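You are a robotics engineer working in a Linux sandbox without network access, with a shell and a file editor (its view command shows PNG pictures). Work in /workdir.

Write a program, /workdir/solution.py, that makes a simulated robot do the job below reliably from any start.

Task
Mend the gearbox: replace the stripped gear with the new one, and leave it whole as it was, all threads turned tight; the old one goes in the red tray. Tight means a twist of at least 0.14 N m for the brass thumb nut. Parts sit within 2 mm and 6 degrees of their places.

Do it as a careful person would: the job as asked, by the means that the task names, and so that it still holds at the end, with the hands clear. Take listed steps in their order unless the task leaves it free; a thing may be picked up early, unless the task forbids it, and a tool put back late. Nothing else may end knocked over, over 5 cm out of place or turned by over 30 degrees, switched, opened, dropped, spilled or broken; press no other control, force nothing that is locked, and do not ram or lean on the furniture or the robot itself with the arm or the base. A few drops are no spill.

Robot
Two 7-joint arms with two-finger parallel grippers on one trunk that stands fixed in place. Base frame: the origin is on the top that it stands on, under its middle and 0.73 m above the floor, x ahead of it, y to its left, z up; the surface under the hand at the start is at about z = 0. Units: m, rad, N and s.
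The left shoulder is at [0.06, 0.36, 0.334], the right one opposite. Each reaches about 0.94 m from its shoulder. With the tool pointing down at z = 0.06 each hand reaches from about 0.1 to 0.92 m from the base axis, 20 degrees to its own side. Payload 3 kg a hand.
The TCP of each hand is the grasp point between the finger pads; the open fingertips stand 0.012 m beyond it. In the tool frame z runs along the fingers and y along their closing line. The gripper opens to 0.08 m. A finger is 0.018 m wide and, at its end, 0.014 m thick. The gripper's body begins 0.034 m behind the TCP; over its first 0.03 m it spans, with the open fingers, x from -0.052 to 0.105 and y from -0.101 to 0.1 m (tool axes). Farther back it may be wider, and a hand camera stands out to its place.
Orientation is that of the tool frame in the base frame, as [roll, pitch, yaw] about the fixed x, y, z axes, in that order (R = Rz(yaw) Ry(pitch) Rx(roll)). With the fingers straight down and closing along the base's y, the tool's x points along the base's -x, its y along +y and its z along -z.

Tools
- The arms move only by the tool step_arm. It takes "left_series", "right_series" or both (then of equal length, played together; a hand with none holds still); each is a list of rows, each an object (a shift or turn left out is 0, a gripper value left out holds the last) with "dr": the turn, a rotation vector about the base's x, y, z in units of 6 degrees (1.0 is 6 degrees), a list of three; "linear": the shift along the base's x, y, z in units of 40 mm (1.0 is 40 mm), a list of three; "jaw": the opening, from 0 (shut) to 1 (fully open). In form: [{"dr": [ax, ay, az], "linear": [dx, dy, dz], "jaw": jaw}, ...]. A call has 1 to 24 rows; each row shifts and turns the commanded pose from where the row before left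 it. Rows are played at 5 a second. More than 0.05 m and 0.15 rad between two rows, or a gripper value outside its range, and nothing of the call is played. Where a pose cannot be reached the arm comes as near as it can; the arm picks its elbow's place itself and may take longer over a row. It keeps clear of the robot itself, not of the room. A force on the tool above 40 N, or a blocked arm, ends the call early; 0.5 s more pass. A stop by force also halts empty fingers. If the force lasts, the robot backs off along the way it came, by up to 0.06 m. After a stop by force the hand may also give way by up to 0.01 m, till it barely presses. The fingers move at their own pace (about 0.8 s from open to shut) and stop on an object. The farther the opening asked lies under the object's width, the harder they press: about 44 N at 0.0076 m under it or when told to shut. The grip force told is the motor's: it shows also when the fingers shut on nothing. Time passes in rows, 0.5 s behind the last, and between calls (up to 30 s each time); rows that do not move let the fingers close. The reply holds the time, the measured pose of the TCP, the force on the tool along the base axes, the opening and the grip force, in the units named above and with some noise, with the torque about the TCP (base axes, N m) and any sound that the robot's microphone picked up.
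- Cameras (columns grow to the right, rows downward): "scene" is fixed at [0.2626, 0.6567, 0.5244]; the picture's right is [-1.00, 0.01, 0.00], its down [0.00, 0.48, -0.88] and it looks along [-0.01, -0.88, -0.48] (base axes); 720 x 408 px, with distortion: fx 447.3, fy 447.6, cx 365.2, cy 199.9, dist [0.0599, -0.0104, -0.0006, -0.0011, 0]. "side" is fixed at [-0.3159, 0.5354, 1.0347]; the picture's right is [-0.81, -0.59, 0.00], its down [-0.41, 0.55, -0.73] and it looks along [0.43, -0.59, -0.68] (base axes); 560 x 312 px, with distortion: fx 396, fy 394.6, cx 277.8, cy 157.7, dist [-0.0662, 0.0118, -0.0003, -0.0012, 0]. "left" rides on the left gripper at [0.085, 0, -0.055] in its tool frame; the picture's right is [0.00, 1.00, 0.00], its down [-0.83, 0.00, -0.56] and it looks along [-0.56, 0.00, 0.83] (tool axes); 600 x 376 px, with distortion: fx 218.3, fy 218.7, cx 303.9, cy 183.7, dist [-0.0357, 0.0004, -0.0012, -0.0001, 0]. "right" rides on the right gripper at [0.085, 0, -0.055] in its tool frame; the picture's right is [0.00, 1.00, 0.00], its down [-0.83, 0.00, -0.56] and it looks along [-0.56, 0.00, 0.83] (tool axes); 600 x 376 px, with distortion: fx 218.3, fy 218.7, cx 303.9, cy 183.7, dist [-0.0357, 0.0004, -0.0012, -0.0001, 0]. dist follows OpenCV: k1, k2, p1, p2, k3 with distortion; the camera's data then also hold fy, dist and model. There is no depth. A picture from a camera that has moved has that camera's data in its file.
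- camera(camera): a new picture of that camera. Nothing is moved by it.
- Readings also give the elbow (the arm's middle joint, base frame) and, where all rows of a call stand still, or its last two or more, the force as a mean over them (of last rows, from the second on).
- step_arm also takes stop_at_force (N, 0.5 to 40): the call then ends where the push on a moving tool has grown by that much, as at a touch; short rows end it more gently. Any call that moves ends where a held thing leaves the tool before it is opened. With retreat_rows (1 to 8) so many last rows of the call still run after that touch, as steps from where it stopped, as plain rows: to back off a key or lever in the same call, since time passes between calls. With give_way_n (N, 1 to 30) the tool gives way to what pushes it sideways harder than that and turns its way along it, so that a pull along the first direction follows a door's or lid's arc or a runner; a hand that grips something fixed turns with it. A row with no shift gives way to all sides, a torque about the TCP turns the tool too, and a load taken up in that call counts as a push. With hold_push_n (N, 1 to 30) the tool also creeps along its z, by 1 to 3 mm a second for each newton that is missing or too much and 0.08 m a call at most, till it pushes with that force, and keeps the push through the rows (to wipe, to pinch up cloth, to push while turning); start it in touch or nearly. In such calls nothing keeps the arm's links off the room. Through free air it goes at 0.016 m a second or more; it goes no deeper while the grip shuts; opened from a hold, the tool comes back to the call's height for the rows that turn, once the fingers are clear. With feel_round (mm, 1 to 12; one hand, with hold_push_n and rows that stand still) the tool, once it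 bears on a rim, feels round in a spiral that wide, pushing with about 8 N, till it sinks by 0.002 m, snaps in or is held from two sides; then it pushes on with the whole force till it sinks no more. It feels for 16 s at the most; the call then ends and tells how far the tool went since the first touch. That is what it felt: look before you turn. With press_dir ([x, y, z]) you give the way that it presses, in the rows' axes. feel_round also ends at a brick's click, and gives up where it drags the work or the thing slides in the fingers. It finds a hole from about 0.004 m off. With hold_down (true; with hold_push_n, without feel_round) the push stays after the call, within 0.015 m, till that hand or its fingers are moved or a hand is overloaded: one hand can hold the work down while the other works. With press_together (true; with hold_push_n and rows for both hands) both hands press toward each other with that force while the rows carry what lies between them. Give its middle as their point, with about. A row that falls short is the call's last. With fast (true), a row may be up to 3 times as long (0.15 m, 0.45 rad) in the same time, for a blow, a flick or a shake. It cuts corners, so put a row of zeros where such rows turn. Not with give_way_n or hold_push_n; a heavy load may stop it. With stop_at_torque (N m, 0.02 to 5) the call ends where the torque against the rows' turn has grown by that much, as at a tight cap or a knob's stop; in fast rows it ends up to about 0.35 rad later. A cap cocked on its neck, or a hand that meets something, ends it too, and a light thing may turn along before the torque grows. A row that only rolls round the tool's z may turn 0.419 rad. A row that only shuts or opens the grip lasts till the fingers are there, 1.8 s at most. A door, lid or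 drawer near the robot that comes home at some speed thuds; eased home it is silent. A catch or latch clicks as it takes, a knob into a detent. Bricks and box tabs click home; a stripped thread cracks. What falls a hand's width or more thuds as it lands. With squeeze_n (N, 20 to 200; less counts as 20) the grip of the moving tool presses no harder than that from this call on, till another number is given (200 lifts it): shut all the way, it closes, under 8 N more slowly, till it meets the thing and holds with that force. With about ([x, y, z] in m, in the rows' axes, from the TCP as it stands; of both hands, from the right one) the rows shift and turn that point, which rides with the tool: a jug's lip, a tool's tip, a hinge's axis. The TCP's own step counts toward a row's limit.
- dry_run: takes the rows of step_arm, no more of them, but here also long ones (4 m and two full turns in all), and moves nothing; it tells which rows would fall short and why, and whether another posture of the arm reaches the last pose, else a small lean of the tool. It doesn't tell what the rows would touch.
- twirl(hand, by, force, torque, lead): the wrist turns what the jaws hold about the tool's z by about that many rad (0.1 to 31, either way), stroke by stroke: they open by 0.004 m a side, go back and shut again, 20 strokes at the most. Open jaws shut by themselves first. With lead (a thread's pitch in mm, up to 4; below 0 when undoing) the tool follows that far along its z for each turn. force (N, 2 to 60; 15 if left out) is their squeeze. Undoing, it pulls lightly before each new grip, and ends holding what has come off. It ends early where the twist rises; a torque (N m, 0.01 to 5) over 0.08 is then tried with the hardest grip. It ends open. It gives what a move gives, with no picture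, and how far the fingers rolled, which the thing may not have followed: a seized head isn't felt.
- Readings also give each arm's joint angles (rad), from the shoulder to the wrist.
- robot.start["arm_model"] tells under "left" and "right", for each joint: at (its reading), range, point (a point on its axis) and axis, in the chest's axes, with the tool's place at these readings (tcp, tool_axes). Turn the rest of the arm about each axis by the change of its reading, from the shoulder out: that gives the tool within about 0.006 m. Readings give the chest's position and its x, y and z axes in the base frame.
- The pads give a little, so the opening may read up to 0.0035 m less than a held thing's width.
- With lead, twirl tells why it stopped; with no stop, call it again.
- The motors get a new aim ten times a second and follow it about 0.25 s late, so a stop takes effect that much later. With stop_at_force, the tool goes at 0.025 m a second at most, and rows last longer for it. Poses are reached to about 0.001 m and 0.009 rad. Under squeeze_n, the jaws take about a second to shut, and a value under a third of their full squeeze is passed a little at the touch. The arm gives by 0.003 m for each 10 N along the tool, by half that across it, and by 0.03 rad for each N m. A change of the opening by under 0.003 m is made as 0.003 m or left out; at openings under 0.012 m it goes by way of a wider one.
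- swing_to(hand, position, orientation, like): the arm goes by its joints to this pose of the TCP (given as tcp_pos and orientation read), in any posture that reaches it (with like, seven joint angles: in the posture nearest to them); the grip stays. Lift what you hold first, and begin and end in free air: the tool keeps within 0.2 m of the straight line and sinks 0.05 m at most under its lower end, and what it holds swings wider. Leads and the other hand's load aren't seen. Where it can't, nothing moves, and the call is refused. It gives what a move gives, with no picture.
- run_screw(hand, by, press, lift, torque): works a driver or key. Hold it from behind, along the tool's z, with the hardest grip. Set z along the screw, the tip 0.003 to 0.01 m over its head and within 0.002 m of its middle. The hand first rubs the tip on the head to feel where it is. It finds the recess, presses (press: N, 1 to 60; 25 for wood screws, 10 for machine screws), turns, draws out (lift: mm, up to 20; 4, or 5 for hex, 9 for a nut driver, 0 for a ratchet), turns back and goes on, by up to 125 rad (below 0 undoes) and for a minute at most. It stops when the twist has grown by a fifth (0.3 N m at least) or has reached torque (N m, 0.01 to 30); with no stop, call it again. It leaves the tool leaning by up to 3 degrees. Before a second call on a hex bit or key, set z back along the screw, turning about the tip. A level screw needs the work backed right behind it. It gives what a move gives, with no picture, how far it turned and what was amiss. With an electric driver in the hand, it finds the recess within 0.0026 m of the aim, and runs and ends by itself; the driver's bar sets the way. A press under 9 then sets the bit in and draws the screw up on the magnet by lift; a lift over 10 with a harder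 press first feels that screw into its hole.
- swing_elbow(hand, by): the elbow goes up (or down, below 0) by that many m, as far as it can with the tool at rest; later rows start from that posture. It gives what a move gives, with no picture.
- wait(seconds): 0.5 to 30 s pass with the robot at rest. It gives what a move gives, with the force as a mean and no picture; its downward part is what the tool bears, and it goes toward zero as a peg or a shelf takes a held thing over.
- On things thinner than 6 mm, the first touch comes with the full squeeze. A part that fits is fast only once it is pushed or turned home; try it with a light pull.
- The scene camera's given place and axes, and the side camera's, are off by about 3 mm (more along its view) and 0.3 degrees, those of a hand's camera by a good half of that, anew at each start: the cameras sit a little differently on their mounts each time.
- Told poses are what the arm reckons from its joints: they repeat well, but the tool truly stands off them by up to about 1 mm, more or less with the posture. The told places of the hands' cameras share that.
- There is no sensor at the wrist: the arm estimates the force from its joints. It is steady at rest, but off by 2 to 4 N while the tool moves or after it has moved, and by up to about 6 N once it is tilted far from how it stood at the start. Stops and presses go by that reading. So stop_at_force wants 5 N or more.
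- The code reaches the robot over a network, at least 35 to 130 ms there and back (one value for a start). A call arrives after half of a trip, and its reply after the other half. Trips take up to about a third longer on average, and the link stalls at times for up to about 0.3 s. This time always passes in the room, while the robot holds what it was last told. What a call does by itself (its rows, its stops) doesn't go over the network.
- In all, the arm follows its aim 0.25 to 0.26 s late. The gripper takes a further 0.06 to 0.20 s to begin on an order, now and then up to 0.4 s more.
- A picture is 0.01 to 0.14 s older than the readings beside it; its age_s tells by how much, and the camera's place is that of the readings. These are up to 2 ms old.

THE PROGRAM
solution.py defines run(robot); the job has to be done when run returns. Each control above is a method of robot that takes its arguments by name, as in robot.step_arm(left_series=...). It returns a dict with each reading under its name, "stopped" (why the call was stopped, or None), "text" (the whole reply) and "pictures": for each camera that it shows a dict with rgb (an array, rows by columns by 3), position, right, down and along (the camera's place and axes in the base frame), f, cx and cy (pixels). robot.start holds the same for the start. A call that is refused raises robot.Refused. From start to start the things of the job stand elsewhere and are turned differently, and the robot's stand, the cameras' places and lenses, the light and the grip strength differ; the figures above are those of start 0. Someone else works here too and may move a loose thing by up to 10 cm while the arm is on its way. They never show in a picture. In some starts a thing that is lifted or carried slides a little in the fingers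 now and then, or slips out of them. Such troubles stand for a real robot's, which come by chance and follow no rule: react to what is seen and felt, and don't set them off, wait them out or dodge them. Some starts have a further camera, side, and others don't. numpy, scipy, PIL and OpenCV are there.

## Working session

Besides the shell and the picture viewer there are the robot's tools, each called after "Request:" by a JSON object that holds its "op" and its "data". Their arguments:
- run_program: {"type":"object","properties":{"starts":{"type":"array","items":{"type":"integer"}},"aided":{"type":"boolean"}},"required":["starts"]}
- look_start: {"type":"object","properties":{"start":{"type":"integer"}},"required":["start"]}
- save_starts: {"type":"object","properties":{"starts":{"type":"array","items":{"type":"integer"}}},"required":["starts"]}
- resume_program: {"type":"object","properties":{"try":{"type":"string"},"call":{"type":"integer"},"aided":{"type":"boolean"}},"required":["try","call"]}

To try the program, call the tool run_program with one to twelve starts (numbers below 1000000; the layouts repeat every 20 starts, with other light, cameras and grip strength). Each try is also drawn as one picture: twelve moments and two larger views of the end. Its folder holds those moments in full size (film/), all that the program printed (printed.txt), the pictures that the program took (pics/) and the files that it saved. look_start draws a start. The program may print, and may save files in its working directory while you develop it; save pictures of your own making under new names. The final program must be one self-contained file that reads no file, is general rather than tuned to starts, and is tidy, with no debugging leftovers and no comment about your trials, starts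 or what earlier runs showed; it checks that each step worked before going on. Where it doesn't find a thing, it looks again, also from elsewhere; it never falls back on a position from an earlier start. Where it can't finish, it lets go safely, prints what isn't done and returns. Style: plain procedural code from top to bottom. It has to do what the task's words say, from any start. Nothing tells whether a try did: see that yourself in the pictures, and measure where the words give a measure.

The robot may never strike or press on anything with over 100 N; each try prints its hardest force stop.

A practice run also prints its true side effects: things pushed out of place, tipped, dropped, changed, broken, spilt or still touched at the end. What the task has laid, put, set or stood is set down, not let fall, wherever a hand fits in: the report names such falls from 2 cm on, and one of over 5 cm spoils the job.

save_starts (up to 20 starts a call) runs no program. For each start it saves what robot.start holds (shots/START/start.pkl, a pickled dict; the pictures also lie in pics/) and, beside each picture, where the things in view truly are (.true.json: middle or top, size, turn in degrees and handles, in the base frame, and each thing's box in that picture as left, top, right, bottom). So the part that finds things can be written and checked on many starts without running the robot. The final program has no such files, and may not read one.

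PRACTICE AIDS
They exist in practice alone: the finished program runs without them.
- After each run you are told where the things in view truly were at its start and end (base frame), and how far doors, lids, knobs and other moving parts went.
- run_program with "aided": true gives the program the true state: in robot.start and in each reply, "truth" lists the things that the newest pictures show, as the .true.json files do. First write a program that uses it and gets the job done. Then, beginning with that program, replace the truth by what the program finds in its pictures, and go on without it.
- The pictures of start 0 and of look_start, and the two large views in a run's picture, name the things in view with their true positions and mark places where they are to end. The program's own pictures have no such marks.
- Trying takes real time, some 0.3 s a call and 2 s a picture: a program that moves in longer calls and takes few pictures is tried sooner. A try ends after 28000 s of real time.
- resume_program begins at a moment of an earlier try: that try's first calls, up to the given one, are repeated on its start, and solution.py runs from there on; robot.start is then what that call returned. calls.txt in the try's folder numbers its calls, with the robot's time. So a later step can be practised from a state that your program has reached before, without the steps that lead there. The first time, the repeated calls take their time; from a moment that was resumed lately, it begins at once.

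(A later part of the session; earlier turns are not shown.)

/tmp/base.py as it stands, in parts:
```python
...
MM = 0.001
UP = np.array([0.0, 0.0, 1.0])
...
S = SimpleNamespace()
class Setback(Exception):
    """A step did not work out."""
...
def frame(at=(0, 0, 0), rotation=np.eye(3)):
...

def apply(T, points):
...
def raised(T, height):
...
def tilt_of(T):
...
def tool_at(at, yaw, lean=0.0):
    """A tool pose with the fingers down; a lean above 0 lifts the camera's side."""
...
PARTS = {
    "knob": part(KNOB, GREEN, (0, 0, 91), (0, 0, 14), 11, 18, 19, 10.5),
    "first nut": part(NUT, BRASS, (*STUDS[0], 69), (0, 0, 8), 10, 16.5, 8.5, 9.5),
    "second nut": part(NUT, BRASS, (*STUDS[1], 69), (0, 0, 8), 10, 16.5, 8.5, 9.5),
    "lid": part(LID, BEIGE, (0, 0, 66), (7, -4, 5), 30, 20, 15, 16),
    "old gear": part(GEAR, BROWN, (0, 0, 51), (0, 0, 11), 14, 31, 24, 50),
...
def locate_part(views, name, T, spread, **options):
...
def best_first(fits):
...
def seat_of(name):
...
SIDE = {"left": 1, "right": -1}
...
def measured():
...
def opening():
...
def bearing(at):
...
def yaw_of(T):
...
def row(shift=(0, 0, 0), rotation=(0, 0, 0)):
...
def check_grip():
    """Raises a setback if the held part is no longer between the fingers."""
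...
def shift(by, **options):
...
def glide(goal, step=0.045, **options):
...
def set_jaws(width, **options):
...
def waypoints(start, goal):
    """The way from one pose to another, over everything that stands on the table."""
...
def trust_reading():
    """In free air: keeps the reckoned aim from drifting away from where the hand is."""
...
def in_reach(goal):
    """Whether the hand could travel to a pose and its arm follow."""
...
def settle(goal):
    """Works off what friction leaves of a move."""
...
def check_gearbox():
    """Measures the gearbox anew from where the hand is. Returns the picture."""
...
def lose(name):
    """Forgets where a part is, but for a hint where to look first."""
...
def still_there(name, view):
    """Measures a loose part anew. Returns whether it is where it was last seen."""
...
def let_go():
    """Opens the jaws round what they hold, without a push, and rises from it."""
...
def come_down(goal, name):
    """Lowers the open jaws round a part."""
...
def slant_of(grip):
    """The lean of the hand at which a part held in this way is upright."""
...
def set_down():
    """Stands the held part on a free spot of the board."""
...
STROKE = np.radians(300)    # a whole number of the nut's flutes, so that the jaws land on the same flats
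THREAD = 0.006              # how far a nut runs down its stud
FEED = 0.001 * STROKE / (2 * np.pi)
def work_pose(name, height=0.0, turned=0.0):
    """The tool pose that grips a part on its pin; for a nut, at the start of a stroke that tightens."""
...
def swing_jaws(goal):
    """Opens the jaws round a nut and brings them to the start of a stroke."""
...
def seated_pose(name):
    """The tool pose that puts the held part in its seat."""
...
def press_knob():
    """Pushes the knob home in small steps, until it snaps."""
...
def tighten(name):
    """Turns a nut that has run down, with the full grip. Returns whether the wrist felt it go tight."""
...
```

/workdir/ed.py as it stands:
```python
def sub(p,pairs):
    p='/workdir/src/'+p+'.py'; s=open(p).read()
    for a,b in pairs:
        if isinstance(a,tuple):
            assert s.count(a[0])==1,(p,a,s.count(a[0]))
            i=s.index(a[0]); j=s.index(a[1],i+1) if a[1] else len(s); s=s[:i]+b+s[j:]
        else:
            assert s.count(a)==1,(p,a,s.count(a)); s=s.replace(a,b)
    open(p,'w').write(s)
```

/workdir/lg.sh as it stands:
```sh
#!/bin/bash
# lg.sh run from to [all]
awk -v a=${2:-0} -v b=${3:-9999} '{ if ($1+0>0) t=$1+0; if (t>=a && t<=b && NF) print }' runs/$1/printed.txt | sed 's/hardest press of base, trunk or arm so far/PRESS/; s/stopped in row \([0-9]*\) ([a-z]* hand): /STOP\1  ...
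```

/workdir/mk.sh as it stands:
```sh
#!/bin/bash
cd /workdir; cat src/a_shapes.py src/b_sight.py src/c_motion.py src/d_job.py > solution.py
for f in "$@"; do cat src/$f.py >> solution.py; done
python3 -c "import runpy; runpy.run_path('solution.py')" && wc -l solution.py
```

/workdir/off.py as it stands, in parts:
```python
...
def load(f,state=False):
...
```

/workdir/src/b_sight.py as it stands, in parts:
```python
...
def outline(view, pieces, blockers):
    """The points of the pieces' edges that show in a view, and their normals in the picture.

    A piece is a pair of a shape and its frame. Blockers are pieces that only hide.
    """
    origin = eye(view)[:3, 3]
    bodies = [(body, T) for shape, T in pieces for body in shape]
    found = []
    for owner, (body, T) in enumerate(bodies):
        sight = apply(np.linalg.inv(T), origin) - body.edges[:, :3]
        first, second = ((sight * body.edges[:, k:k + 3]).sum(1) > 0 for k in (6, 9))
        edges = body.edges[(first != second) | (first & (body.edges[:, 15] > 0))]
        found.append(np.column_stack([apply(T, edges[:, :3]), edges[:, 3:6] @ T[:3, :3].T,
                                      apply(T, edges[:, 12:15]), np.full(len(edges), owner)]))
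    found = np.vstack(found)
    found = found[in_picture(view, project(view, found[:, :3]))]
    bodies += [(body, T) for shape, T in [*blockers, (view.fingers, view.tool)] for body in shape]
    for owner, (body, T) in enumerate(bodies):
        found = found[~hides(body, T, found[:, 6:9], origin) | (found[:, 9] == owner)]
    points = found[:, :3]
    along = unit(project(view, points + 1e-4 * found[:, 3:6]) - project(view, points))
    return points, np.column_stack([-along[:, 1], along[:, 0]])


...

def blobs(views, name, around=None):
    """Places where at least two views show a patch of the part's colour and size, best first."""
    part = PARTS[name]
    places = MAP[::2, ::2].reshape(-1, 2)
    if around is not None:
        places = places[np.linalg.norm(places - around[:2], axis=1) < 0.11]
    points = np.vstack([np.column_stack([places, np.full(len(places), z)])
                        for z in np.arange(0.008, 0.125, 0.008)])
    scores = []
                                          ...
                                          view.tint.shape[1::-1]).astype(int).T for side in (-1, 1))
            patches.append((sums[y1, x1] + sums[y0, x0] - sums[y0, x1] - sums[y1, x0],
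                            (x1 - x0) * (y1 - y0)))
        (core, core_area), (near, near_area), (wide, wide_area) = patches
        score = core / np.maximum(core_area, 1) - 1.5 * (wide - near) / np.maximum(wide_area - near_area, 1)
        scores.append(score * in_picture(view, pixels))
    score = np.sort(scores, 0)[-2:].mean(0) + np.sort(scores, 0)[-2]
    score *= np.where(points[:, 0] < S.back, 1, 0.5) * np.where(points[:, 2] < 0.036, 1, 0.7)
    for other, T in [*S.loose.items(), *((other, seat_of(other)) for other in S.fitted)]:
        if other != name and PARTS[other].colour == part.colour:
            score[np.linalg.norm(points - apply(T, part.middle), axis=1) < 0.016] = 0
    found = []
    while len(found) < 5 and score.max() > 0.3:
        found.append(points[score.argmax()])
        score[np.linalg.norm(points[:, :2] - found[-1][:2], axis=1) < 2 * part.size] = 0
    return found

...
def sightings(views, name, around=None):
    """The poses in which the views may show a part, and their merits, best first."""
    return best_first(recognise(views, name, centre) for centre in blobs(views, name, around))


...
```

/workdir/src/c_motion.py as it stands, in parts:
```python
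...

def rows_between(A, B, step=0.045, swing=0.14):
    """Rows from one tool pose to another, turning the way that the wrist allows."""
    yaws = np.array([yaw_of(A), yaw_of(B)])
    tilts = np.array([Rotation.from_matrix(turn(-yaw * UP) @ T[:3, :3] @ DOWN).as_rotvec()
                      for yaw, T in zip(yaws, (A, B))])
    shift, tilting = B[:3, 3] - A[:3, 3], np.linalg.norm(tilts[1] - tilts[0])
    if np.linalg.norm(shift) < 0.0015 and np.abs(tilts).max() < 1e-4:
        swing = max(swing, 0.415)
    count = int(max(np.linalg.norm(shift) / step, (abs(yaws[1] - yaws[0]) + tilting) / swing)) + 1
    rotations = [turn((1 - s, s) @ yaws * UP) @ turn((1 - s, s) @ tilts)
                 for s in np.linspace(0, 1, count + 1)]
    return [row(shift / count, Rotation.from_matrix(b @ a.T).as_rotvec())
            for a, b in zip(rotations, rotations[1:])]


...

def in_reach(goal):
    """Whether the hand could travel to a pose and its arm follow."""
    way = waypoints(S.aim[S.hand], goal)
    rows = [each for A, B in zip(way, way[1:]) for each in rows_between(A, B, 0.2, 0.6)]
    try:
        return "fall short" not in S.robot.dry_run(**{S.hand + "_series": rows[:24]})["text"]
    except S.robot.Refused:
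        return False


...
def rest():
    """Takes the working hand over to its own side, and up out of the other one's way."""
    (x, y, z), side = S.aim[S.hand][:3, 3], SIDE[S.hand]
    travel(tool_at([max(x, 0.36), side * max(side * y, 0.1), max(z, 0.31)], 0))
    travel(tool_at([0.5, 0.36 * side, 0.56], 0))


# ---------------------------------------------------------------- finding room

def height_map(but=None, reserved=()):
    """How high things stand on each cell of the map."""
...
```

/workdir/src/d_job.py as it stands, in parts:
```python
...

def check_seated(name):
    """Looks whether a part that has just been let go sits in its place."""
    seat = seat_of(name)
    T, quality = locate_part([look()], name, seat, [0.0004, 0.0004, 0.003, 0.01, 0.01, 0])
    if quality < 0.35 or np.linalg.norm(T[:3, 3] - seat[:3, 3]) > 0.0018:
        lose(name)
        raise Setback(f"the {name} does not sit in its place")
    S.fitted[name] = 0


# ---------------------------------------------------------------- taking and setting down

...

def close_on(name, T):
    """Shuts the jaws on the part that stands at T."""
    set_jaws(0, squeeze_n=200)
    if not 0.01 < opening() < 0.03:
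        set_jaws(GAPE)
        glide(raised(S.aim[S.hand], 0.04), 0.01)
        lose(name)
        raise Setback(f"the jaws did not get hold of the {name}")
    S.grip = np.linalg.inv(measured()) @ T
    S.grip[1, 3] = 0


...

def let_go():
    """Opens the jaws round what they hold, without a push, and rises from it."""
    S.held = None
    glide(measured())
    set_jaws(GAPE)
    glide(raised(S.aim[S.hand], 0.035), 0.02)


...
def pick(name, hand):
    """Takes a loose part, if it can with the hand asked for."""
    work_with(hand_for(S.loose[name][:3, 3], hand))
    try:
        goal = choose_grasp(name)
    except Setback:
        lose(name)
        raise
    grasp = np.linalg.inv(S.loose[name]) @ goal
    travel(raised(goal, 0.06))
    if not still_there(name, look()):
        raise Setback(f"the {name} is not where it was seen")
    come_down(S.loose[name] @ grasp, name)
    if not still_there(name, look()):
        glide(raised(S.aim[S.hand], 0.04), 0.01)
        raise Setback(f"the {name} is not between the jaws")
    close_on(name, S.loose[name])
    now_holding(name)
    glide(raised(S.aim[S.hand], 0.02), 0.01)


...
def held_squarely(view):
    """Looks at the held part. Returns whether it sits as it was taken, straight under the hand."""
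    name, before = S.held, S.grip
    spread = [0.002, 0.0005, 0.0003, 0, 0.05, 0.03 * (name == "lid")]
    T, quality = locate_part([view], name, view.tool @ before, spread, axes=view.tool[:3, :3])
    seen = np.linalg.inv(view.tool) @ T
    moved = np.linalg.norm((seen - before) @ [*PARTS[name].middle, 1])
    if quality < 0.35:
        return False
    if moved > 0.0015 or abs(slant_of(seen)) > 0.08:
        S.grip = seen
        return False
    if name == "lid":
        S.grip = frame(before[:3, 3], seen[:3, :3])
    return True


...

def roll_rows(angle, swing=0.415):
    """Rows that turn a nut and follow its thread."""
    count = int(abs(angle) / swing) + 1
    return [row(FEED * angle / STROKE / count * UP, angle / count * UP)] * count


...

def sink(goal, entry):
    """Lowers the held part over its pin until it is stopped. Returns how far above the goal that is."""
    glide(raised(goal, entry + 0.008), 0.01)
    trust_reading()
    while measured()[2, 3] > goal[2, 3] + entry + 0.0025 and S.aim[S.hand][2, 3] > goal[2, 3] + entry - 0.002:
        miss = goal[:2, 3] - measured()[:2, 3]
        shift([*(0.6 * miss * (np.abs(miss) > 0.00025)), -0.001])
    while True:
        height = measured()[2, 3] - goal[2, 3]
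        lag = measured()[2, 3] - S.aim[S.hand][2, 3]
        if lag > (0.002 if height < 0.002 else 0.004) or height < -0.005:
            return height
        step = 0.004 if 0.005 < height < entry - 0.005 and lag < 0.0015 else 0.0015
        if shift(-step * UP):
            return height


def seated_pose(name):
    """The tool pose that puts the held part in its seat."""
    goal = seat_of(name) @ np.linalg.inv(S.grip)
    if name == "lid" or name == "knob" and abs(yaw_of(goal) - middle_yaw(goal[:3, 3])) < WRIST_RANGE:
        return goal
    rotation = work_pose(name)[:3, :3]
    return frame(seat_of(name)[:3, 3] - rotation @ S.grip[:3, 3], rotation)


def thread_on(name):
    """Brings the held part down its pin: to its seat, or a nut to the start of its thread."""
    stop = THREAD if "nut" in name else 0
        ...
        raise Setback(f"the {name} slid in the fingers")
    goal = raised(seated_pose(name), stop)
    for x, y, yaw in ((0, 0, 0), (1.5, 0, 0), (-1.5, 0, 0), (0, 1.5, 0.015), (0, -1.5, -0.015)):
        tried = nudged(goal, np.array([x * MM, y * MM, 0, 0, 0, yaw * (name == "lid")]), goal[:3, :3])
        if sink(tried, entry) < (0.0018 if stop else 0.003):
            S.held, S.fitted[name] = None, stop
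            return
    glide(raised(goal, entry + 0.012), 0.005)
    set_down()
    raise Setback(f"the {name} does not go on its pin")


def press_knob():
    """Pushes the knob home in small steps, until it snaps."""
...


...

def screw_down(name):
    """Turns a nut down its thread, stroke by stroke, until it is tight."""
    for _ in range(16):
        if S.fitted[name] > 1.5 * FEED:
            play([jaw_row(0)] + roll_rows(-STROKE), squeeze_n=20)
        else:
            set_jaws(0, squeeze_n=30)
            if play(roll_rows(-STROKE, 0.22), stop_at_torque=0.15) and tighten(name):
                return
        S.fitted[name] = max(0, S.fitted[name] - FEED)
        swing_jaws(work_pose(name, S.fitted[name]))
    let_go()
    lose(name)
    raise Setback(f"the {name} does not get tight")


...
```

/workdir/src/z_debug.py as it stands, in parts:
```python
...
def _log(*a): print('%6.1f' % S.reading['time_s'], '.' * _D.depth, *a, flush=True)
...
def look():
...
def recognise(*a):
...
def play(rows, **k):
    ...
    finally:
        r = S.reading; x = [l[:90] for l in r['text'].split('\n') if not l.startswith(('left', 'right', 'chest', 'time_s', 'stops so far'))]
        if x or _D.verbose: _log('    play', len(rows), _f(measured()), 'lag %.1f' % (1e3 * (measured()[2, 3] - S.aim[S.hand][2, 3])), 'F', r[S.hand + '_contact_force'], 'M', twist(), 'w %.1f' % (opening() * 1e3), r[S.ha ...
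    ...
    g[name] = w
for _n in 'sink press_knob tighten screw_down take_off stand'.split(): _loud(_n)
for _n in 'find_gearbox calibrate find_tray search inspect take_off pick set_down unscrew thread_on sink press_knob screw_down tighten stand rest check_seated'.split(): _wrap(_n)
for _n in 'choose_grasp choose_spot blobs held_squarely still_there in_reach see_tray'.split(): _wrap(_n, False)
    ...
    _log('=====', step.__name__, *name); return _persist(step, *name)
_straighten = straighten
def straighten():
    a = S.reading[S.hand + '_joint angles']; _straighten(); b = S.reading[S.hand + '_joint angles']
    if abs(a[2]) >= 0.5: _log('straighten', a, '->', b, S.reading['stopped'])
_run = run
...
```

Request:
{"op": "resume_program", "data": {"try": "019_start1", "call": 304}}

```text
start 1: the program ran to its end; ended at 434 s after 13 calls; force stops 0; side effects: gb cover is still touched; picture: runs/020_start1/film.png
truly, at the start (base frame, m): gear middle [0.152, -0.224, 0.016], turned 31.0 degrees; gearbox lid middle [0.263, -0.064, 0.076], turned -90.0 degrees; brass thumb nut middle [0.309, -0.041, 0.076], turned -90.0 degrees; brass thumb nut middle [0.217, -0.093, 0.076], turned -90.0 degrees; swing knob middle [0.253, -0.053, 0.104], turned -90.0 degrees; scrap top [0.263, 0.202, 0.013], turned -90.0 degrees; yellow t-shirt middle [0.479, -0.453, 0.035], its own corners (two of the hem, then the upper outer ends) [[0.56, -0.457, 0.002], [0.484, -0.476, 0.001], [0.463, -0.355, 0.001], [0.54, -0.526, 0.003]], the middle of its top edge [0.388, -0.4, 0.002], 17% lying open; blue shorts middle [0.502, 0.333, 0.033], its own corners (two of the hem, then the upper outer ends) [[0.554, 0.324, 0.001], [0.549, 0.441, 0.001], [0.441,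 0.456, 0.003], [0.414, 0.306, 0.003]], the middle of its top edge [0.485, 0.411, 0.001], 18% lying open; gearbox leaflet middle [0.501, -0.069, 0.133], turned -97.0 degrees
truly, at the end (base frame, m): gear middle [0.253, -0.052, 0.067], turned 97.0 degrees; gearbox lid middle [0.262, -0.063, 0.077], turned -90.0 degrees; brass thumb nut middle [0.203, -0.172, 0.016], turned -176.0 degrees; brass thumb nut middle [0.263, -0.173, 0.016], turned -136.0 degrees; swing knob middle [0.338, -0.187, 0.022], turned -35.0 degrees; stripped gear middle [0.262, 0.196, 0.029], turned 35.0 degrees; scrap top [0.263, 0.203, 0.013], turned -90.0 degrees; motor on its stand middle [0.26, 0.002, 0.061], turned -90.0 degrees; repair board middle [0.263, -0.057, 0.005], turned -90.0 degrees; gearbox leaflet middle [0.501, -0.069, 0.133], turned -97.0 degrees; red tray middle [0.263, 0.203, 0.02], turned -90.0 degrees
start [252.5 -52.3  87. ] yaw -0.9616 aimyaw -0.9616 F [-1.4, -0.6, 4.6] M [0.23, -0.03, 0.11] w 0.0231 []
yaw 0.008 [252.6 -52.4  87. ] yaw -0.9636 aimyaw -0.9536 F [-1.3, -0.8, 4.6] M [0.22, -0.04, 0.11] w 0.0231 []
yaw 0.008 [252.8 -52.7  87.1] yaw -0.9536 aimyaw -0.9456 F [-0.2, -3.6, 3.5] M [0.15, -0.01, -0.05] w 0.0231 []
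yaw 0.008 [252.9 -52.7  87.1] yaw -0.9536 aimyaw -0.9376 F [-0.3, -3.7, 3.5] M [0.15, -0.01, -0.04] w 0.0231 []
yaw -0.024 [252.5 -52.4  87.1] yaw -0.9686 aimyaw -0.9616 F [-1.2, -2.5, 3.9] M [0.15, 0.0, 0.11] w 0.0231 []
yaw -0.008 [252.6 -52.4  87.1] yaw -0.9686 aimyaw -0.9696 F [-0.9, -2.4, 4.0] M [0.16, -0.02, 0.11] w 0.0231 []
yaw -0.008 [252.5 -52.5  87.1] yaw -0.9796 aimyaw -0.9776 F [-0.9, -0.7, 4.3] M [0.22, -0.02, 0.19] w 0.0231 []
yaw -0.008 [253.  -52.6  85.8] yaw -0.9846 aimyaw -0.9856 F [0.6, -3.5, 0.4] M [-0.14, 0.12, 0.35] w 0.0231 []
yaw 0.024 [252.9 -52.7  85.4] yaw -0.9706 aimyaw -0.9616 F [1.1, -3.9, -0.3] M [-0.12, 0.09, 0.08] w 0.0231 []
xy (1, 0) [253.1 -52.7  85.4] yaw -0.9686 aimyaw -0.9616 F [-1.1, -4.1, 0.5] M [-0.11, 0.16, 0.14] w 0.0231 []
xy (-2, 0) [252.2 -52.5  85.5] yaw -0.9686 aimyaw -0.9616 F [1.9, -3.2, 0.7] M [-0.07, 0.09, 0.1] w 0.0231 []
xy (1, 1) [252.3 -52.4  85.5] yaw -0.9706 aimyaw -0.9616 F [-0.7, -6.6, 0.0] M [-0.13, 0.15, 0.14] w 0.0231 []
xy (0, -2) [252.2 -52.5  85.4] yaw -0.9686 aimyaw -0.9616 F [0.7, -1.2, 1.1] M [-0.18, 0.18, 0.17] w 0.0231 []
xy (0, 1) [252.2 -52.5  85.4] yaw -0.9686 aimyaw -0.9616 F [0.2, -1.2, 2.0] M [0.0, 0.15, 0.16] w 0.0231 []
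```

```bash
cd /workdir && cat /tmp/base.py - > solution.py <<'E'

def show(tag=''):
    r=S.reading; T=measured()
    print(tag, r['time_s'], np.round(T[:3,3]*1e3,1), 'aim', np.round(S.aim['left'][:3,3]*1e3,1), 'F',r['left_contact_force'],'w',opening(), [l for l in r['text'].split('\n') if not l.startswith(('left','right','chest','time_s','stops so','hardest'))])
def run(robot):
    S.robot,S.reading,S.hand,S.held=robot,robot.start,'left',None
    S.aim={'left':measured()}
    show('start')
    R=S.aim['left'][:3,:3]
    for d in ((-1.2,-0.5),(1.5,-1.5),(-1.8,1.8),(2.5,0.5),(0,-3)):
        glide(frame([0.3072+d[0]*MM,0.0586+d[1]*MM,0.099],R)); settle(frame([0.3072+d[0]*MM,0.0586+d[1]*MM,0.099],R))
        for k in range(9):
            shift(-0.001*UP)
            if measured()[2,3]-S.aim['left'][2,3]>0.0012: break
        show('touch %s'%(d,))
        S.reading=robot.step_arm(left_series=[row()]*3,hold_push_n=8,feel_round=4); show('  felt')
        S.aim['left']=measured()
        glide(raised(measured(),0.008)); show('  up')
E
```

```text
(no output)
```

Request:
{"op": "resume_program", "data": {"try": "019_start6", "call": 289}}

```text
start 6: the program ran to its end; ended at 512 s after 50 calls; force stops 0; side effects: gb nut0 is still touched; picture: runs/021_start6/film.png
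truly, at the start (base frame, m): gear middle [0.298, -0.208, 0.025], turned -139.0 degrees; gearbox lid middle [0.263, 0.036, 0.076], turned -90.0 degrees; brass thumb nut middle [0.309, 0.059, 0.076], turned -90.0 degrees; brass thumb nut middle [0.217, 0.007, 0.076], turned -90.0 degrees; swing knob middle [0.253, 0.047, 0.104], turned -90.0 degrees; scrap top [0.263, 0.302, 0.013], turned -90.0 degrees; blue shorts middle [0.502, 0.433, 0.033], its own corners (two of the hem, then the upper outer ends) [[0.554, 0.424, 0.001], [0.549, 0.541, 0.001], [0.441, 0.555, 0.003], [0.414, 0.406, 0.003]], the middle of its top edge [0.486, 0.511, 0.001], 18% lying open; gearbox leaflet middle [0.517, 0.083, 0.133], turned -93.0 degrees; red tray middle [0.263, 0.302, 0.02], turned -90.0 degrees; motor on its stand middle [0.26, 0.101, 0.061], turned -90.0 degrees; yellow t-shirt middle [0.479, -0.353, 0.035], its own corners (two of the hem, then the upper outer ends) [[0.56, -0.358, 0.002], [0.484, -0.376, 0.001], [0.463, -0.255, 0.001], [0.54, -0.426, 0.003]], the middle of its top edge [0.387, -0.3, 0.002], 17% lying open; repair board middle [0.263, 0.042, 0.005], turned -90.0 degrees
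truly, at the end (base frame, m): gear middle [0.251, 0.048, 0.067], turned -82.0 degrees; gearbox lid middle [0.262, 0.036, 0.077], turned -90.0 degrees; brass thumb nut middle [0.307, 0.059, 0.09], turned 122.0 degrees; brass thumb nut middle [0.277, -0.269, 0.016], turned -17.0 degrees; swing knob middle [0.338, -0.103, 0.022], turned -31.0 degrees; stripped gear middle [0.263, 0.304, 0.029], turned 40.0 degrees; scrap top [0.263, 0.302, 0.013], turned -90.0 degrees; motor on its stand middle [0.259, 0.101, 0.061], turned -90.0 degrees; repair board middle [0.263, 0.042, 0.005], turned -90.0 degrees; gearbox leaflet middle [0.517, 0.083, 0.133], turned -93.0 degrees; red tray middle [0.263, 0.302, 0.02], turned -90.0 degrees; blue shorts middle [0.502, 0.433, 0.033], its own corners (two of the hem, then the upper outer ends) [[0.554, 0.424, 0.001], [0.549, 0.541, 0.001], [0.441, 0.555, 0.003], [0.414, 0.406, 0.003]], the middle of its top edge [0.486, 0.511, 0.001], 18% lying open
start 438.2 [305.7  58.3  96.6] aim [305.7  58.3  96.6] F [0.1, 0.1, 0.9] w 0.0209 []
touch (-1.2, -0.5) 444.8 [306.2  57.6  93.7] aim [306.   58.1  92. ] F [-0.1, 2.2, 7.0] w 0.0209 []
  felt 450.2 [308.3  59.7  90.6] aim [306.   58.1  92. ] F [1.0, 0.8, 2.5] w 0.0197 ['the left tool went since the first touch: [0.002, 0.0022, -0.0033]', 'stopped in row 3 (left hand): it sank and bears again, or is held from two sides; the commanded pose is now the measured one']
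  up 451.1 [308.1  60.   99.2] aim [308.3  59.7  98.6] F [1.4, 2.1, 1.6] w 0.0197 []
touch (1.5, -1.5) 457.7 [308.6  57.4  93.8] aim [308.7  57.1  92. ] F [0.6, 2.5, 4.1] w 0.0197 []
  felt 464.4 [308.5  60.1  90.3] aim [308.7  57.1  92. ] F [1.8, 0.2, 1.4] w 0.0196 ['the left tool went since the first touch: [-0.0003, 0.003, -0.0033]', 'stopped in row 3 (left hand): it sank and bears again, or is held from two sides; the commanded pose is now the measured one']
  up 465.2 [308.7  60.4  98.7] aim [308.5  60.1  98.3] F [1.9, 1.1, -1.0] w 0.0196 []
touch (-1.8, 1.8) 471.8 [305.5  60.6  93.6] aim [305.4  60.7  92. ] F [1.5, 1.9, 2.5] w 0.0196 []
  felt 479.8 [308.7  60.5  90.6] aim [305.4  60.7  92. ] F [1.7, 1.1, 1.6] w 0.0196 ['the left tool went since the first touch: [0.0029, -0.0003, -0.0031]', 'stopped in row 3 (left hand): it sank and bears again, or is held from two sides; the commanded pose is now the measured one']
  up 480.6 [308.6  60.4  98.8] aim [308.7  60.5  98.6] F [1.0, 3.5, 0.0] w 0.0196 []
touch (2.5, 0.5) 487.2 [309.5  58.9  93.8] aim [309.7  59.1  91.8] F [0.5, 4.1, 7.9] w 0.0196 []
  felt 493.7 [308.3  60.8  90.1] aim [309.7  59.1  91.8] F [1.1, 1.2, 2.3] w 0.0196 ['the left tool went since the first touch: [-0.001, 0.0018, -0.0033]', 'stopped in row 3 (left hand): it sank and bears again, or is held from two sides; the commanded pose is now the measured one']
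  up 494.6 [308.2  60.8  98.5] aim [308.3  60.8  98.1] F [1.4, 3.0, 0.2] w 0.0196 []
touch (0, -3) 501.2 [307.2  56.   93.4] aim [307.2  55.6  92. ] F [0.3, 4.5, 3.9] w 0.0196 []
  felt 511.1 [308.5  60.8  90.3] aim [307.2  55.6  92. ] F [0.7, 1.2, 0.8] w 0.0196 ['the left tool went since the first touch: [0.0009, 0.0047, -0.0031]', 'stopped in row 3 (left hand): it sank and bears again, or is held from two sides; the commanded pose is now the measured one']
  up 512.0 [308.4  60.8  98.4] aim [308.5  60.8  98.3] F [0.3, 3.0, 0.3] w 0.0196 []
```

```bash
cd /workdir; ./lg.sh 019_start0 703 762 all | grep -v -E 'in_reach|recognise' | sed 's/ lag / L/; s/ play 1 / p /; s/(left hand).*//' | cut -c1-170 | awk 'NR>7' | head -64; grep -h -E 'sink ->' runs/019_start*/printed.txt | awk '{print $1,$NF}' | tr '\n' ';'
```

```text
 708.5 .. fit <248.0 -223.3 9.3 y2.886 t0.000> -> (<247.8 -223.2 9.3 y2.888 t0.000> 0.7049) 
 708.5 . still_there knob #49 -> True 
 711.4 . look 50 <247.6 -223.5 27.4 y1.746 t0.005v> w 38.2 knob[248, -223, 22] y75.0 t0
 711.4 .. fit <247.8 -223.2 9.3 y2.888 t0.000> -> (<247.6 -221.7 9.2 y2.886 t0.000> 0.6354) 
 711.4 . still_there knob #50 -> True 
 713.9 look 51 <247.9 -223.0 48.0 y1.746 t0.005v> w 19.0 held knob <247.5 -221.4 29.9 y2.886 t0.000> knob[248, -222, 42] y75.0 t0
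 713.9 . fit <247.5 -221.4 29.9 y2.886 t0.000> -> (<248.0 -222.9 29.9 y2.886 t0.044> 0.6863) 
 713.9 held_squarely #51 -> True 
 713.9 thread_on knob
 717.3 . straighten [0.642, 0.775, 0.627, 1.918, -0.705, 0.679, -2.834] -> [1.14, 0.375, 0.127, 1.967, -0.065, 0.806, -3.238] None
 724.0 . look 52 <250.3 -100.4 132.2 y-1.144 t0.007v> w 19.0 held knob <251.1 -101.9 114.1 y-0.003 t0.004> gear[252, -103, 67] y-129.0 t0 lid[262, -114, 76] y-91.0 t0 kno
 724.0 . fit <251.4 -102.2 0.2 y-0.002 t0.000> -> (<251.6 -102.5 0.2 y-0.009 t0.000> 0.6855) 
 724.0 .. fit <251.1 -101.9 114.1 y-0.003 t0.004> -> (<250.1 -100.4 114.1 y-0.003 t0.009> 0.58) 
 724.0 . held_squarely #52 -> False 
 724.0 . set_down
 724.0 .. choose_spot -> <278.2 -267.5 27.5 y-2.022 t0.009v> 
 727.9 .. look 53 <278.0 -267.3 98.5 y-2.018 t0.012v> w 19.0 held knob <277.7 -267.3 80.4 y-0.877 t0.004> knob[278, -268, 93] y-140.0 t1
 727.9 ... fit <277.7 -267.3 80.4 y-0.877 t0.004> -> (<277.6 -267.5 80.5 y-0.877 t0.012> 0.5515) 
 727.9 .. held_squarely #53 -> True 
 727.9 .. stand <278.2 -267.5 27.5 y-2.022 t0.009v>
 729.0 ... play 2 <278.1 -267.4 47.8 y-2.018 t0.012v> L0.3 F [1.7, -0.2, 0.0] M 0.06 w 19.0 43.2
 731.4 ... play 12 <277.3 -267.3 27.2 y-2.018 t0.010v> L0.0 F [0.7, -0.5, 1.3] M 0.18 w 19.0 44.3 STOP9 force
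 732.2 ... p <277.5 -267.3 27.2 y-2.018 t0.012v> L0.0 F [0.7, -0.8, 0.8] M 0.18 w 19.0 44.0
 733.2 ... p <277.5 -267.3 27.2 y-2.018 t0.010v> L0.0 F [0.9, -0.7, 0.7] M 0.18 w 37.9 0.0
 734.2 ... play 2 <277.5 -267.2 61.8 y-2.018 t0.010v> L-0.4 F [1.0, -0.8, 1.1] M -0.02 w 37.9 0.0
 734.2 ... look 54 <277.5 -267.2 61.8 y-2.018 t0.010v> w 37.9 knob[277, -268, 22] y-140.0 t0
 734.2 .... fit <277.0 -267.3 9.2 y-0.882 t0.000> -> (<277.1 -267.4 9.2 y-0.881 t0.000> 0.7051) 
 734.2 ... still_there knob #54 -> True 
Setback: the knob slid in the fingers.
 734.2 pick knob left
 734.2 . choose_grasp knob -> <277.1 -267.4 27.2 y-2.023 t0.000v> 
 735.3 . look 55 <277.3 -267.6 87.0 y-2.026 t0.003v> w 37.9 knob[277, -268, 22] y-140.0 t0
 735.3 .. fit <277.1 -267.4 9.2 y-0.881 t0.000> -> (<277.5 -267.2 9.2 y-0.881 t0.000> 0.7581) 
 735.3 . still_there knob #55 -> True 
 739.2 . look 56 <277.3 -266.8 27.0 y-2.026 t0.003v> w 37.9 knob[277, -268, 22] y-140.0 t0
 739.2 .. fit <277.5 -267.2 9.2 y-0.881 t0.000> -> (<276.4 -268.0 9.1 y-0.879 t0.000> 0.7003) 
 739.2 . still_there knob #56 -> True 
 741.7 look 57 <277.4 -266.9 47.0 y-2.026 t0.003v> w 18.7 held knob <277.2 -267.2 28.9 y-0.879 t0.000> knob[277, -268, 41] y-140.0 t0
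 741.7 . fit <277.2 -267.2 28.9 y-0.879 t0.000> -> (<277.4 -266.2 29.0 y-0.879 t0.038> 0.6529) 
 741.7 held_squarely #57 -> True 
 741.7 thread_on knob
 745.0 . look 58 <251.9 -101.8 131.5 y-1.161 t0.003v> w 18.7 held knob <252.0 -102.1 113.4 y-0.014 t0.005> gear[252, -103, 67] y-129.0 t0 lid[262, -114, 76] y-91.0 t0 kno
 745.0 . fit <251.6 -102.5 0.2 y-0.009 t0.000> -> (<251.5 -102.6 0.2 y-0.009 t0.000> 0.6512) 
 745.0 .. fit <252.0 -102.1 113.4 y-0.014 t0.005> -> (<251.5 -100.9 113.5 y-0.014 t0.056> 0.679) 
 745.0 . held_squarely #58 -> True 
 745.0 . sink <251.3 -102.2 109.2 y-1.155 t0.003v> 0.0105
 746.0 .. p <251.9 -102.2 127.3 y-1.163 t0.003v> L-0.4 F [0.5, 0.3, 0.8] M 0.1 w 18.7 44.1
 746.8 .. p <251.9 -102.1 126.6 y-1.161 t0.003v> L-0.1 F [0.6, 0.0, 0.3] M 0.07 w 18.7 44.4
 747.5 .. p <251.6 -102.2 125.3 y-1.163 t0.003v> L-0.4 F [0.4, 0.2, 0.8] M 0.09 w 18.7 43.8
 748.3 .. p <250.9 -102.0 125.5 y-1.163 t0.003v> L0.8 F [0.6, -0.4, 0.9] M 0.08 w 18.7 44.4
 749.1 .. p <251.9 -102.1 123.8 y-1.161 t0.003v> L0.1 F [-0.1, -0.5, 1.0] M 0.07 w 18.7 43.9
 749.9 .. p <250.7 -102.2 122.7 y-1.163 t0.003v> L0.0 F [0.7, -0.3, 0.8] M 0.09 w 18.7 43.6
 750.7 .. p <251.8 -102.2 121.6 y-1.161 t0.003v> L-0.1 F [0.6, -0.1, 1.2] M 0.07 w 18.7 43.8
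 751.4 .. p <251.8 -102.1 120.1 y-1.161 t0.003v> L-0.1 F [0.0, -0.7, 0.9] M 0.09 w 18.7 43.5
 752.2 .. p <252.0 -102.4 118.9 y-1.161 t0.003v> L0.2 F [0.6, -0.8, 0.3] M 0.13 w 18.7 43.9
 753.0 .. p <251.8 -102.3 117.4 y-1.161 t0.003v> L0.2 F [0.9, -0.1, 1.3] M 0.16 w 18.7 44.1
 753.8 .. p <251.7 -102.4 115.8 y-1.161 t0.003v> L0.1 F [1.1, 0.0, 1.3] M 0.22 w 18.7 43.8
 754.6 .. p <252.0 -102.5 114.1 y-1.161 t0.003v> L-0.1 F [0.6, 0.9, 1.9] M 0.22 w 18.7 44.2
 755.4 .. p <251.9 -102.7 113.0 y-1.161 t0.003v> L0.3 F [0.2, 0.4, 1.7] M 0.24 w 18.7 43.9
 756.2 .. p <251.6 -102.5 111.0 y-1.161 t0.003v> L-0.2 F [0.1, 1.4, 2.2] M 0.34 w 18.7 43.9
 757.0 .. p <251.7 -102.6 110.7 y-1.161 t0.003v> L1.0 F [0.5, 1.6, 3.5] M 0.31 w 18.7 44.2
 757.7 .. p <251.7 -102.6 110.7 y-1.161 t0.003v> L2.5 F [0.1, 3.0, 7.0] M 0.32 w 18.7 44.2
 757.7 . sink -> 0.001463 
 757.7 press_knob
383.7 -0.0001021;412.1 0.0001058;443.1 3.318e-05;594.4 -8.852e-05;757.7 0.001463;390.9 -0.0001038;424.1 0.001911;460.4 -0.0005497;611.5 -0.000224;789.0 0.0001009;934.6 -0.0001999;1086.9 -0.0003397;1251.5 -1.456e-06;1443.2 0.0003996;366.8 -0.0001361;395.3 0.001536;422.1 -0.0002993;705.1 0.0006;844.1 0.0001443;1012.0 0.0001993;1181.3 -9.4e-05;1442.7 0.0007986;1679.7 0.0002006;1833.6 0.0005002;382.8 -0.0006431;413.0 0.000441;442.4 0.002768;452.6 0.002668;463.5 -0.0004322;607.3 0.002019;616.7 0.001619;
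```

```bash
cd /workdir && cat > /tmp/t.py <<'E'
exec(open('/workdir/off.py').read())
import re
for run in ('019_start0','019_start6','019_start13','019_start1'):
    L=open(f'runs/{run}/printed.txt').read().split('\n')
    for i,l in enumerate(L):
        if 'check_seated' in l and 'look' in L[i+1]:
            name=l.split('check_seated ')[1].strip(); n=int(L[i+1].split('look ')[1].split()[0])
            v=load(f'runs/{run}/v{n:03d}.pkl',True); seat=seat_of(name); out=[]
            for sp in ([0.0004,0.0004,0.003,0.01,0.01,0],[0.0007,0.0007,0.003,0.04,0.04,0.01]):
                T,q=locate_part([v],name,seat,sp)
                dz=(apply(T,PARTS[name].corners)-apply(seat,PARTS[name].corners))[:,2]*1e3
                out.append('q%.2f xy %s dz %.1f..%.1f t%.3f'%(q,np.round((T-seat)[:2,3]*1e3,1),dz.min(),dz.max(),tilt_of(T)))
            print(run[4:],n,name,' | '.join(out))
E
python3 /tmp/t.py
```

```text
start0 33 new gear q0.70 xy [0.1 0.1] dz 0.1..0.2 t0.002 | q0.70 xy [0.  0.1] dz 0.2..0.4 t0.006
start0 38 lid q0.65 xy [-0.4 -0.3] dz 0.4..0.8 t0.004 | q0.64 xy [-0.6 -0.3] dz 0.6..0.8 t0.003
start0 43 first nut q0.74 xy [-0.3  0.1] dz 0.3..0.3 t0.002 | q0.73 xy [-0.3  0.1] dz 0.1..0.2 t0.005
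start0 48 second nut q0.69 xy [-0.3  0.2] dz 0.2..0.2 t0.002 | q0.75 xy [-0.3  0.3] dz 0.2..0.4 t0.006
start0 59 knob q0.74 xy [-0.1 -0. ] dz 0.0..0.0 t0.000 | q0.95 xy [-0.1 -0.1] dz -0.9..0.3 t0.056
start6 33 new gear q0.86 xy [0.  0.1] dz -0.2..-0.1 t0.002 | q0.86 xy [-0.   0.2] dz 0.3..0.7 t0.015
start6 38 lid q0.60 xy [-0.2  0. ] dz -0.0..0.2 t0.002 | q0.60 xy [-0.3  0.1] dz 0.1..0.4 t0.004
start6 43 first nut q0.68 xy [-0.1 -0.1] dz 0.8..0.8 t0.001 | q0.72 xy [-0.2 -0.1] dz 0.4..0.6 t0.008
start13 33 new gear q0.75 xy [-0.1 -0. ] dz -0.3..-0.3 t0.001 | q0.75 xy [-0.2  0. ] dz -0.2..-0.1 t0.005
start13 38 lid q0.65 xy [0.4 0. ] dz 0.2..1.4 t0.017 | q0.70 xy [0.2 0.2] dz 0.0..2.3 t0.032
start13 43 first nut q0.63 xy [-0.3  0. ] dz 1.8..1.8 t0.003 | q0.64 xy [-0.3 -0.2] dz 1.2..1.5 t0.016
start13 49 first nut q0.75 xy [-0.2 -0. ] dz 1.3..1.4 t0.003 | q0.80 xy [-0.4 -0.2] dz 0.7..1.1 t0.018
start13 54 second nut q0.26 xy [-0.1  0.1] dz 2.3..2.3 t0.002 | q0.76 xy [-0.8  0.5] dz 3.2..3.7 t0.025
start13 60 second nut q0.69 xy [-0.6  0.3] dz 3.6..3.7 t0.004 | q0.76 xy [-0.7  0.2] dz 3.4..3.8 t0.015
start13 66 second nut q0.37 xy [-0.2  0.4] dz 2.0..2.1 t0.003 | q0.50 xy [-0.4  0.6] dz 2.1..2.5 t0.017
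start13 72 second nut q0.56 xy [-0.5  0.3] dz 3.4..3.5 t0.005 | q0.75 xy [-0.8  0.4] dz 3.0..3.5 t0.021
start13 78 second nut q0.58 xy [-0.4  0.3] dz 3.5..3.6 t0.005 | q0.70 xy [-0.7  0.3] dz 2.7..3.3 t0.032
start13 84 second nut q0.66 xy [-0.6  0.3] dz 3.3..3.4 t0.004 | q0.76 xy [-0.7  0.3] dz 3.0..3.7 t0.034
start1 33 new gear q0.54 xy [0.1 0.1] dz -0.5..-0.4 t0.003 | q0.53 xy [0.  0.1] dz -0.3..0.1 t0.013
start1 38 lid q0.52 xy [0.4 0.1] dz 0.0..1.3 t0.016 | q0.54 xy [0.2 0.2] dz -0.1..1.9 t0.027
start1 43 first nut q0.76 xy [-0.1 -0.1] dz 0.5..0.6 t0.002 | q0.76 xy [-0.1 -0.2] dz 0.2..0.5 t0.010
start1 48 second nut q0.56 xy [-0.3  0.5] dz 3.3..3.4 t0.005 | q0.80 xy [-0.7  0.7] dz 2.7..3.2 t0.023
start1 54 second nut q0.58 xy [-0.3  0.2] dz 3.0..3.1 t0.004 | q0.73 xy [-0.6  0.4] dz 2.6..3.0 t0.020
start1 60 second nut q0.68 xy [-0.6  0.4] dz 3.2..3.3 t0.004 | q0.73 xy [-0.8  0.3] dz 2.7..3.2 t0.021
start1 66 second nut q0.63 xy [-0.3  0.4] dz 3.4..3.5 t0.004 | q0.62 xy [-0.5  0.5] dz 3.0..3.3 t0.016
start1 72 second nut q0.29 xy [-0. -0.] dz 2.6..2.6 t0.000 | q0.61 xy [-0.4  0. ] dz 3.0..3.4 t0.018
start1 78 second nut q0.63 xy [-0.2  0.3] dz 3.3..3.4 t0.003 | q0.69 xy [-0.4  0.3] dz 2.7..3.1 t0.019
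```

```bash
cd /workdir && python3 - <<'E'
exec(open('/workdir/ed.py').read())
sub('b_sight',[
("def blobs(views, name, around=None):",'''def on_twin(name, points):
    """Which points lie on another part of the same colour, whose place is known."""
    known = {**S.loose, **{other: seat_of(other) for other in S.fitted}}
    taken = np.zeros(points.shape[:-1], bool)
    for other, T in known.items():
        if other != name and PARTS[other].colour == PARTS[name].colour:
            taken |= np.linalg.norm(points - apply(T, PARTS[other].middle), axis=-1) < 0.016
    return taken


def blobs(views, name, around=None):'''),
(("    for other, T in [*S.loose.items(), *((other, seat_of(other)) for other in S.fitted)]:","    found = []\n    while len(found)"),
"    score[on_twin(name, points)] = 0\n"),
("""    return best_first(recognise(views, name, centre) for centre in blobs(views, name, around))
""","""    fits = [recognise(views, name, centre) for centre in blobs(views, name, around)]
    return best_first(fit for fit in fits if not on_twin(name, apply(fit[0], PARTS[name].middle)))
"""),
])
sub('c_motion',[
(("def straighten():","def in_reach("),
'''def swing(goal):
    """Goes by the joints to a pose in free air, so that the elbow ends on top. Returns whether it could."""
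    angles, side, toward = S.reading[S.hand + "_joint angles"], SIDE[S.hand], bearing(goal[:3, 3])
    like = [-side * toward, angles[1], 0, angles[3], 0, angles[5], side * (yaw_of(goal) - toward)]
    try:
        S.reading = S.robot.swing_to(hand=S.hand, position=goal[:3, 3].tolist(), like=list(map(float, like)),
                                     orientation=Rotation.from_matrix(goal[:3, :3]).as_euler("xyz").tolist())
    except S.robot.Refused:
        return False
    S.aim[S.hand] = measured() if S.reading["stopped"] else goal
    check_grip()
    return not S.reading["stopped"]


def straighten():
    """If the elbow has wandered to one side, rises and swings it back to the top."""
    if abs(S.reading[S.hand + "_joint angles"][2]) > 0.5:
        goal = raised(waypoints(S.aim[S.hand], S.aim[S.hand])[1], 0.03)
        glide(goal)
        swing(goal)


def travel(goal):
    """Takes the hand through free air to a pose, and feels its way on the last stretch down."""
    for _ in range(3):
        apart = np.abs(S.aim[S.hand] - goal)
        if apart[:2, 3].max() > 0.008 or apart[:3, :3].max() > 0.1:
            straighten()
            way = waypoints(S.aim[S.hand], goal)[:-1]
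            legs = [rows_between(A, B) for A, B in zip(way, way[1:]) if not np.allclose(A, B, atol=1e-5)]
            if play([each for leg in legs for each in [row()] + leg][1:]):
                break
        if S.aim[S.hand][2, 3] > goal[2, 3] + 0.003:
            if glide(goal, 0.02, stop_at_force=15):
                glide(raised(S.aim[S.hand], 0.03), 0.02)
                break
        elif not np.allclose(S.aim[S.hand], goal, atol=1e-5):
            glide(goal)
        miss = np.abs(measured() - goal)
        if miss[:3, 3].max() < 0.003 and miss.max() < 0.03:
            trust_reading()
            return
        S.aim[S.hand] = measured()
    raise Setback("the hand did not get where it was sent")


'''),
(("    (x, y, z), side = S.aim[S.hand][:3, 3], SIDE[S.hand]","# ---------------------------------------------------------------- finding room"),
'''    (x, y, z), side = S.aim[S.hand][:3, 3], SIDE[S.hand]
    glide(raised(S.aim[S.hand], max(0, 0.22 - z)))
    for at in ([max(x, 0.36), side * max(side * y, 0.1), max(z, 0.33)], [0.5, 0.36 * side, 0.56]):
        if not swing(tool_at(at, 0)):
            travel(tool_at(at, 0))


'''),
("def rows_between(A, B, step=0.045, swing=0.14):","def rows_between(A, B, step=0.045, angle=0.14):"),
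("        swing = max(swing, 0.415)","        angle = max(angle, 0.415)"),
("+ tilting) / swing)) + 1","+ tilting) / angle)) + 1"),
])
sub('d_job',[
(("def check_seated(name):","# ---------------------------------------------------------------- taking and setting down"),
'''def check_seated(name, view, height=0.0):
    """Looks whether a part that has just been let go sits on its pin, at this height above its seat."""
    seat, corners = raised(seat_of(name), height), PARTS[name].corners
    T, quality = locate_part([view], name, seat, [0.0007, 0.0007, 0.003, 0.04, 0.04, 0.01])
    if quality < 0.35 or np.abs(apply(T, corners) - apply(seat, corners))[:, 2].max() > 0.0015:
        lose(name)
        raise Setback(f"the {name} does not sit in its place")
    S.fitted[name] = height


'''),
("""    if not still_there(name, look()):
        glide(raised(S.aim[S.hand], 0.04), 0.01)
        raise Setback(f"the {name} is not between the jaws")
    close_on(name, S.loose[name])
""","""    T = S.loose[name]
    if not still_there(name, look()) or np.linalg.norm((S.loose[name] - T)[:3, 3]) > 0.003:
        glide(raised(S.aim[S.hand], 0.04), 0.01)
        raise Setback(f"the {name} is not between the jaws")
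    close_on(name, T)
"""),
("    if moved > 0.0015 or abs(slant_of(seen)) > 0.08:","    if moved > 0.0025 or abs(slant_of(seen)) > 0.1:"),
('''def close_on(name, T):
    """Shuts the jaws on the part that stands at T."""
    set_jaws(0, squeeze_n=200)
''','''def close_on(name, T, squeeze=200):
    """Shuts the jaws on the part that stands at T."""
    set_jaws(0, squeeze_n=squeeze)
'''),
(("def roll_rows(angle, swing=0.415):","    return [row(FEED"),
'''def roll_rows(angle, step=0.415):
    """Rows that turn a nut and follow its thread."""
    count = int(abs(angle) / step) + 1
'''),
(("def sink(goal, entry):","def seated_pose(name):"),
'''def line_up(goal):
    """Comes down the last millimetres to a pose, working off what is left of a miss to the side."""
    glide(raised(goal, 0.005), 0.01)
    trust_reading()
    for _ in range(5):
        miss = goal[:2, 3] - measured()[:2, 3]
        shift([*(0.6 * miss * (np.abs(miss) > 0.00025)), -0.001])


def sink(goal, entry, lead):
    """Lowers the held part until the hand lags its aim by the lead. Returns its height over the goal."""
    while True:
        height = measured()[2, 3] - goal[2, 3]
        lag = measured()[2, 3] - S.aim[S.hand][2, 3]
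        if lag > lead or height < -0.005:
            return height
        if shift((-0.004 if 0.007 < height < entry - 0.005 and lag < 0.001 else -0.0012) * UP):
            return height


def feel_for_pin():
    play([row()] * 3, hold_push_n=8, feel_round=5)
    S.aim[S.hand] = measured()


def work_in(name, goal, entry):
    """Lowers the held part over its pin. Returns whether it got to the goal.

    If it bears on the pin's tip, the hand feels round. If it catches farther down, as a lid does on a
    stud or a gear on the worm, the hand turns it to and fro, a little wider each time.
    """
    line_up(raised(goal, entry + 0.0025))
    feels, turns = 2, [0, 1, -1, 2, -2, 3, -3]
    for attempt in range(12):
        height = sink(goal, entry, 0.0018 + 0.00015 * attempt)
        on_tip = height > entry - 0.003
        if height < (0.0025 if name == "knob" else 0.0008 if name == "lid" else 0.0012):
            return True
        if on_tip and feels:
            feels -= 1
            feel_for_pin()
        elif not on_tip and len(turns) > 1:
            angle = (turns[1] - turns.pop(0)) * (0.012 if name == "lid" else 0.08)
            play([row(rotation=angle / 6 * UP)] * 6)
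        else:
            break
    return height < 0.0025 and not on_tip


'''),
(("    goal = raised(seated_pose(name), stop)\n","def press_knob():"),
'''    goal = raised(seated_pose(name), stop)
    if not work_in(name, goal, entry):
        glide(raised(S.aim[S.hand], goal[2, 3] + entry + 0.012 - S.aim[S.hand][2, 3]), 0.005)
        set_down()
        raise Setback(f"the {name} does not go on its pin")
    S.held, S.fitted[name] = None, stop


'''),
(("def screw_down(name):","    let_go()\n    lose(name)\n    raise Setback(f\"the {name} does not get tight"),
'''def screw_down(name):
    """Takes a nut that rests on the start of its thread, and turns it down until it is tight."""
    let_go()
    check_seated(name, check_gearbox(), THREAD)
    come_down(work_pose(name, THREAD), name)
    for stroke in range(16):
        near = S.fitted[name] < 1.5 * FEED
        close_on(name, raised(seat_of(name), S.fitted[name]), 30 if near else 20)
        if not near:
            play([row(-0.0012 * UP)] * (stroke < 2) + roll_rows(-STROKE))
        elif play(roll_rows(-STROKE, 0.22), stop_at_torque=0.15) and tighten(name):
            return
        S.fitted[name] = max(0, S.fitted[name] - FEED)
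        swing_jaws(work_pose(name, S.fitted[name]))
'''),
("    check_seated(name)\n","    check_seated(name, look())\n"),
])
s=open('/workdir/src/z_debug.py').read()
s=s.replace("'sink press_knob tighten screw_down take_off stand'","'work_in press_knob tighten screw_down take_off stand'").replace("thread_on sink press_knob","thread_on work_in sink feel_for_pin press_knob")
s=s.replace("def straighten():\n    a = S.reading[S.hand + '_joint angles']; _straighten(); b = S.reading[S.hand + '_joint angles']\n    if abs(a[2]) >= 0.5: _log('straighten', a, '->', b, S.reading['stopped'])","def swing(g):\n    a = S.reading[S.hand + '_joint angles']; r = _straighten(g); b = S.reading[S.hand + '_joint angles']\n    _log('swing', r, a, '->', b, *[l[:90] for l in S.reading['text'].split('\\n') if 'leant' in l or 'stopped' in l]); return r").replace("_straighten = straighten","_straighten = swing")
s=s.replace("'stops so far'))]","'stops so far', 'hardest press'))]")
open('/workdir/src/z_debug.py','w').write(s)
E
./mk.sh z_debug; grep -n "swing" src/*.py | cut -c1-140
```

```text
1571 solution.py
src/c_motion.py:6:NEAR = 0.31             # with its wrist nearer to its shoulder, an arm swings the elbow far out
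src/c_motion.py:133:def swing(goal):
src/c_motion.py:138:        S.reading = S.robot.swing_to(hand=S.hand, position=goal[:3, 3].tolist(), like=list(map(float, like)),
src/c_motion.py:148:    """If the elbow has wandered to one side, rises and swings it back to the top."""
src/c_motion.py:152:        swing(goal)
src/c_motion.py:204:        if not swing(tool_at(at, 0)):
src/d_job.py:389:def swing_jaws(goal):
src/d_job.py:407:        swing_jaws(work_pose(name, S.fitted[name], STROKE))
src/d_job.py:537:    swing_jaws(work_pose(name, 0, STROKE / 2))
src/d_job.py:563:        swing_jaws(work_pose(name, S.fitted[name]))
src/z_debug.py:77:_straighten = swing
src/z_debug.py:78:def swing(g):
src/z_debug.py:80:    _log('swing', r, a, '->', b, *[l[:90] for l in S.reading['text'].split('\n') if 'leant' in l or 'stopped' in l]); retu
```

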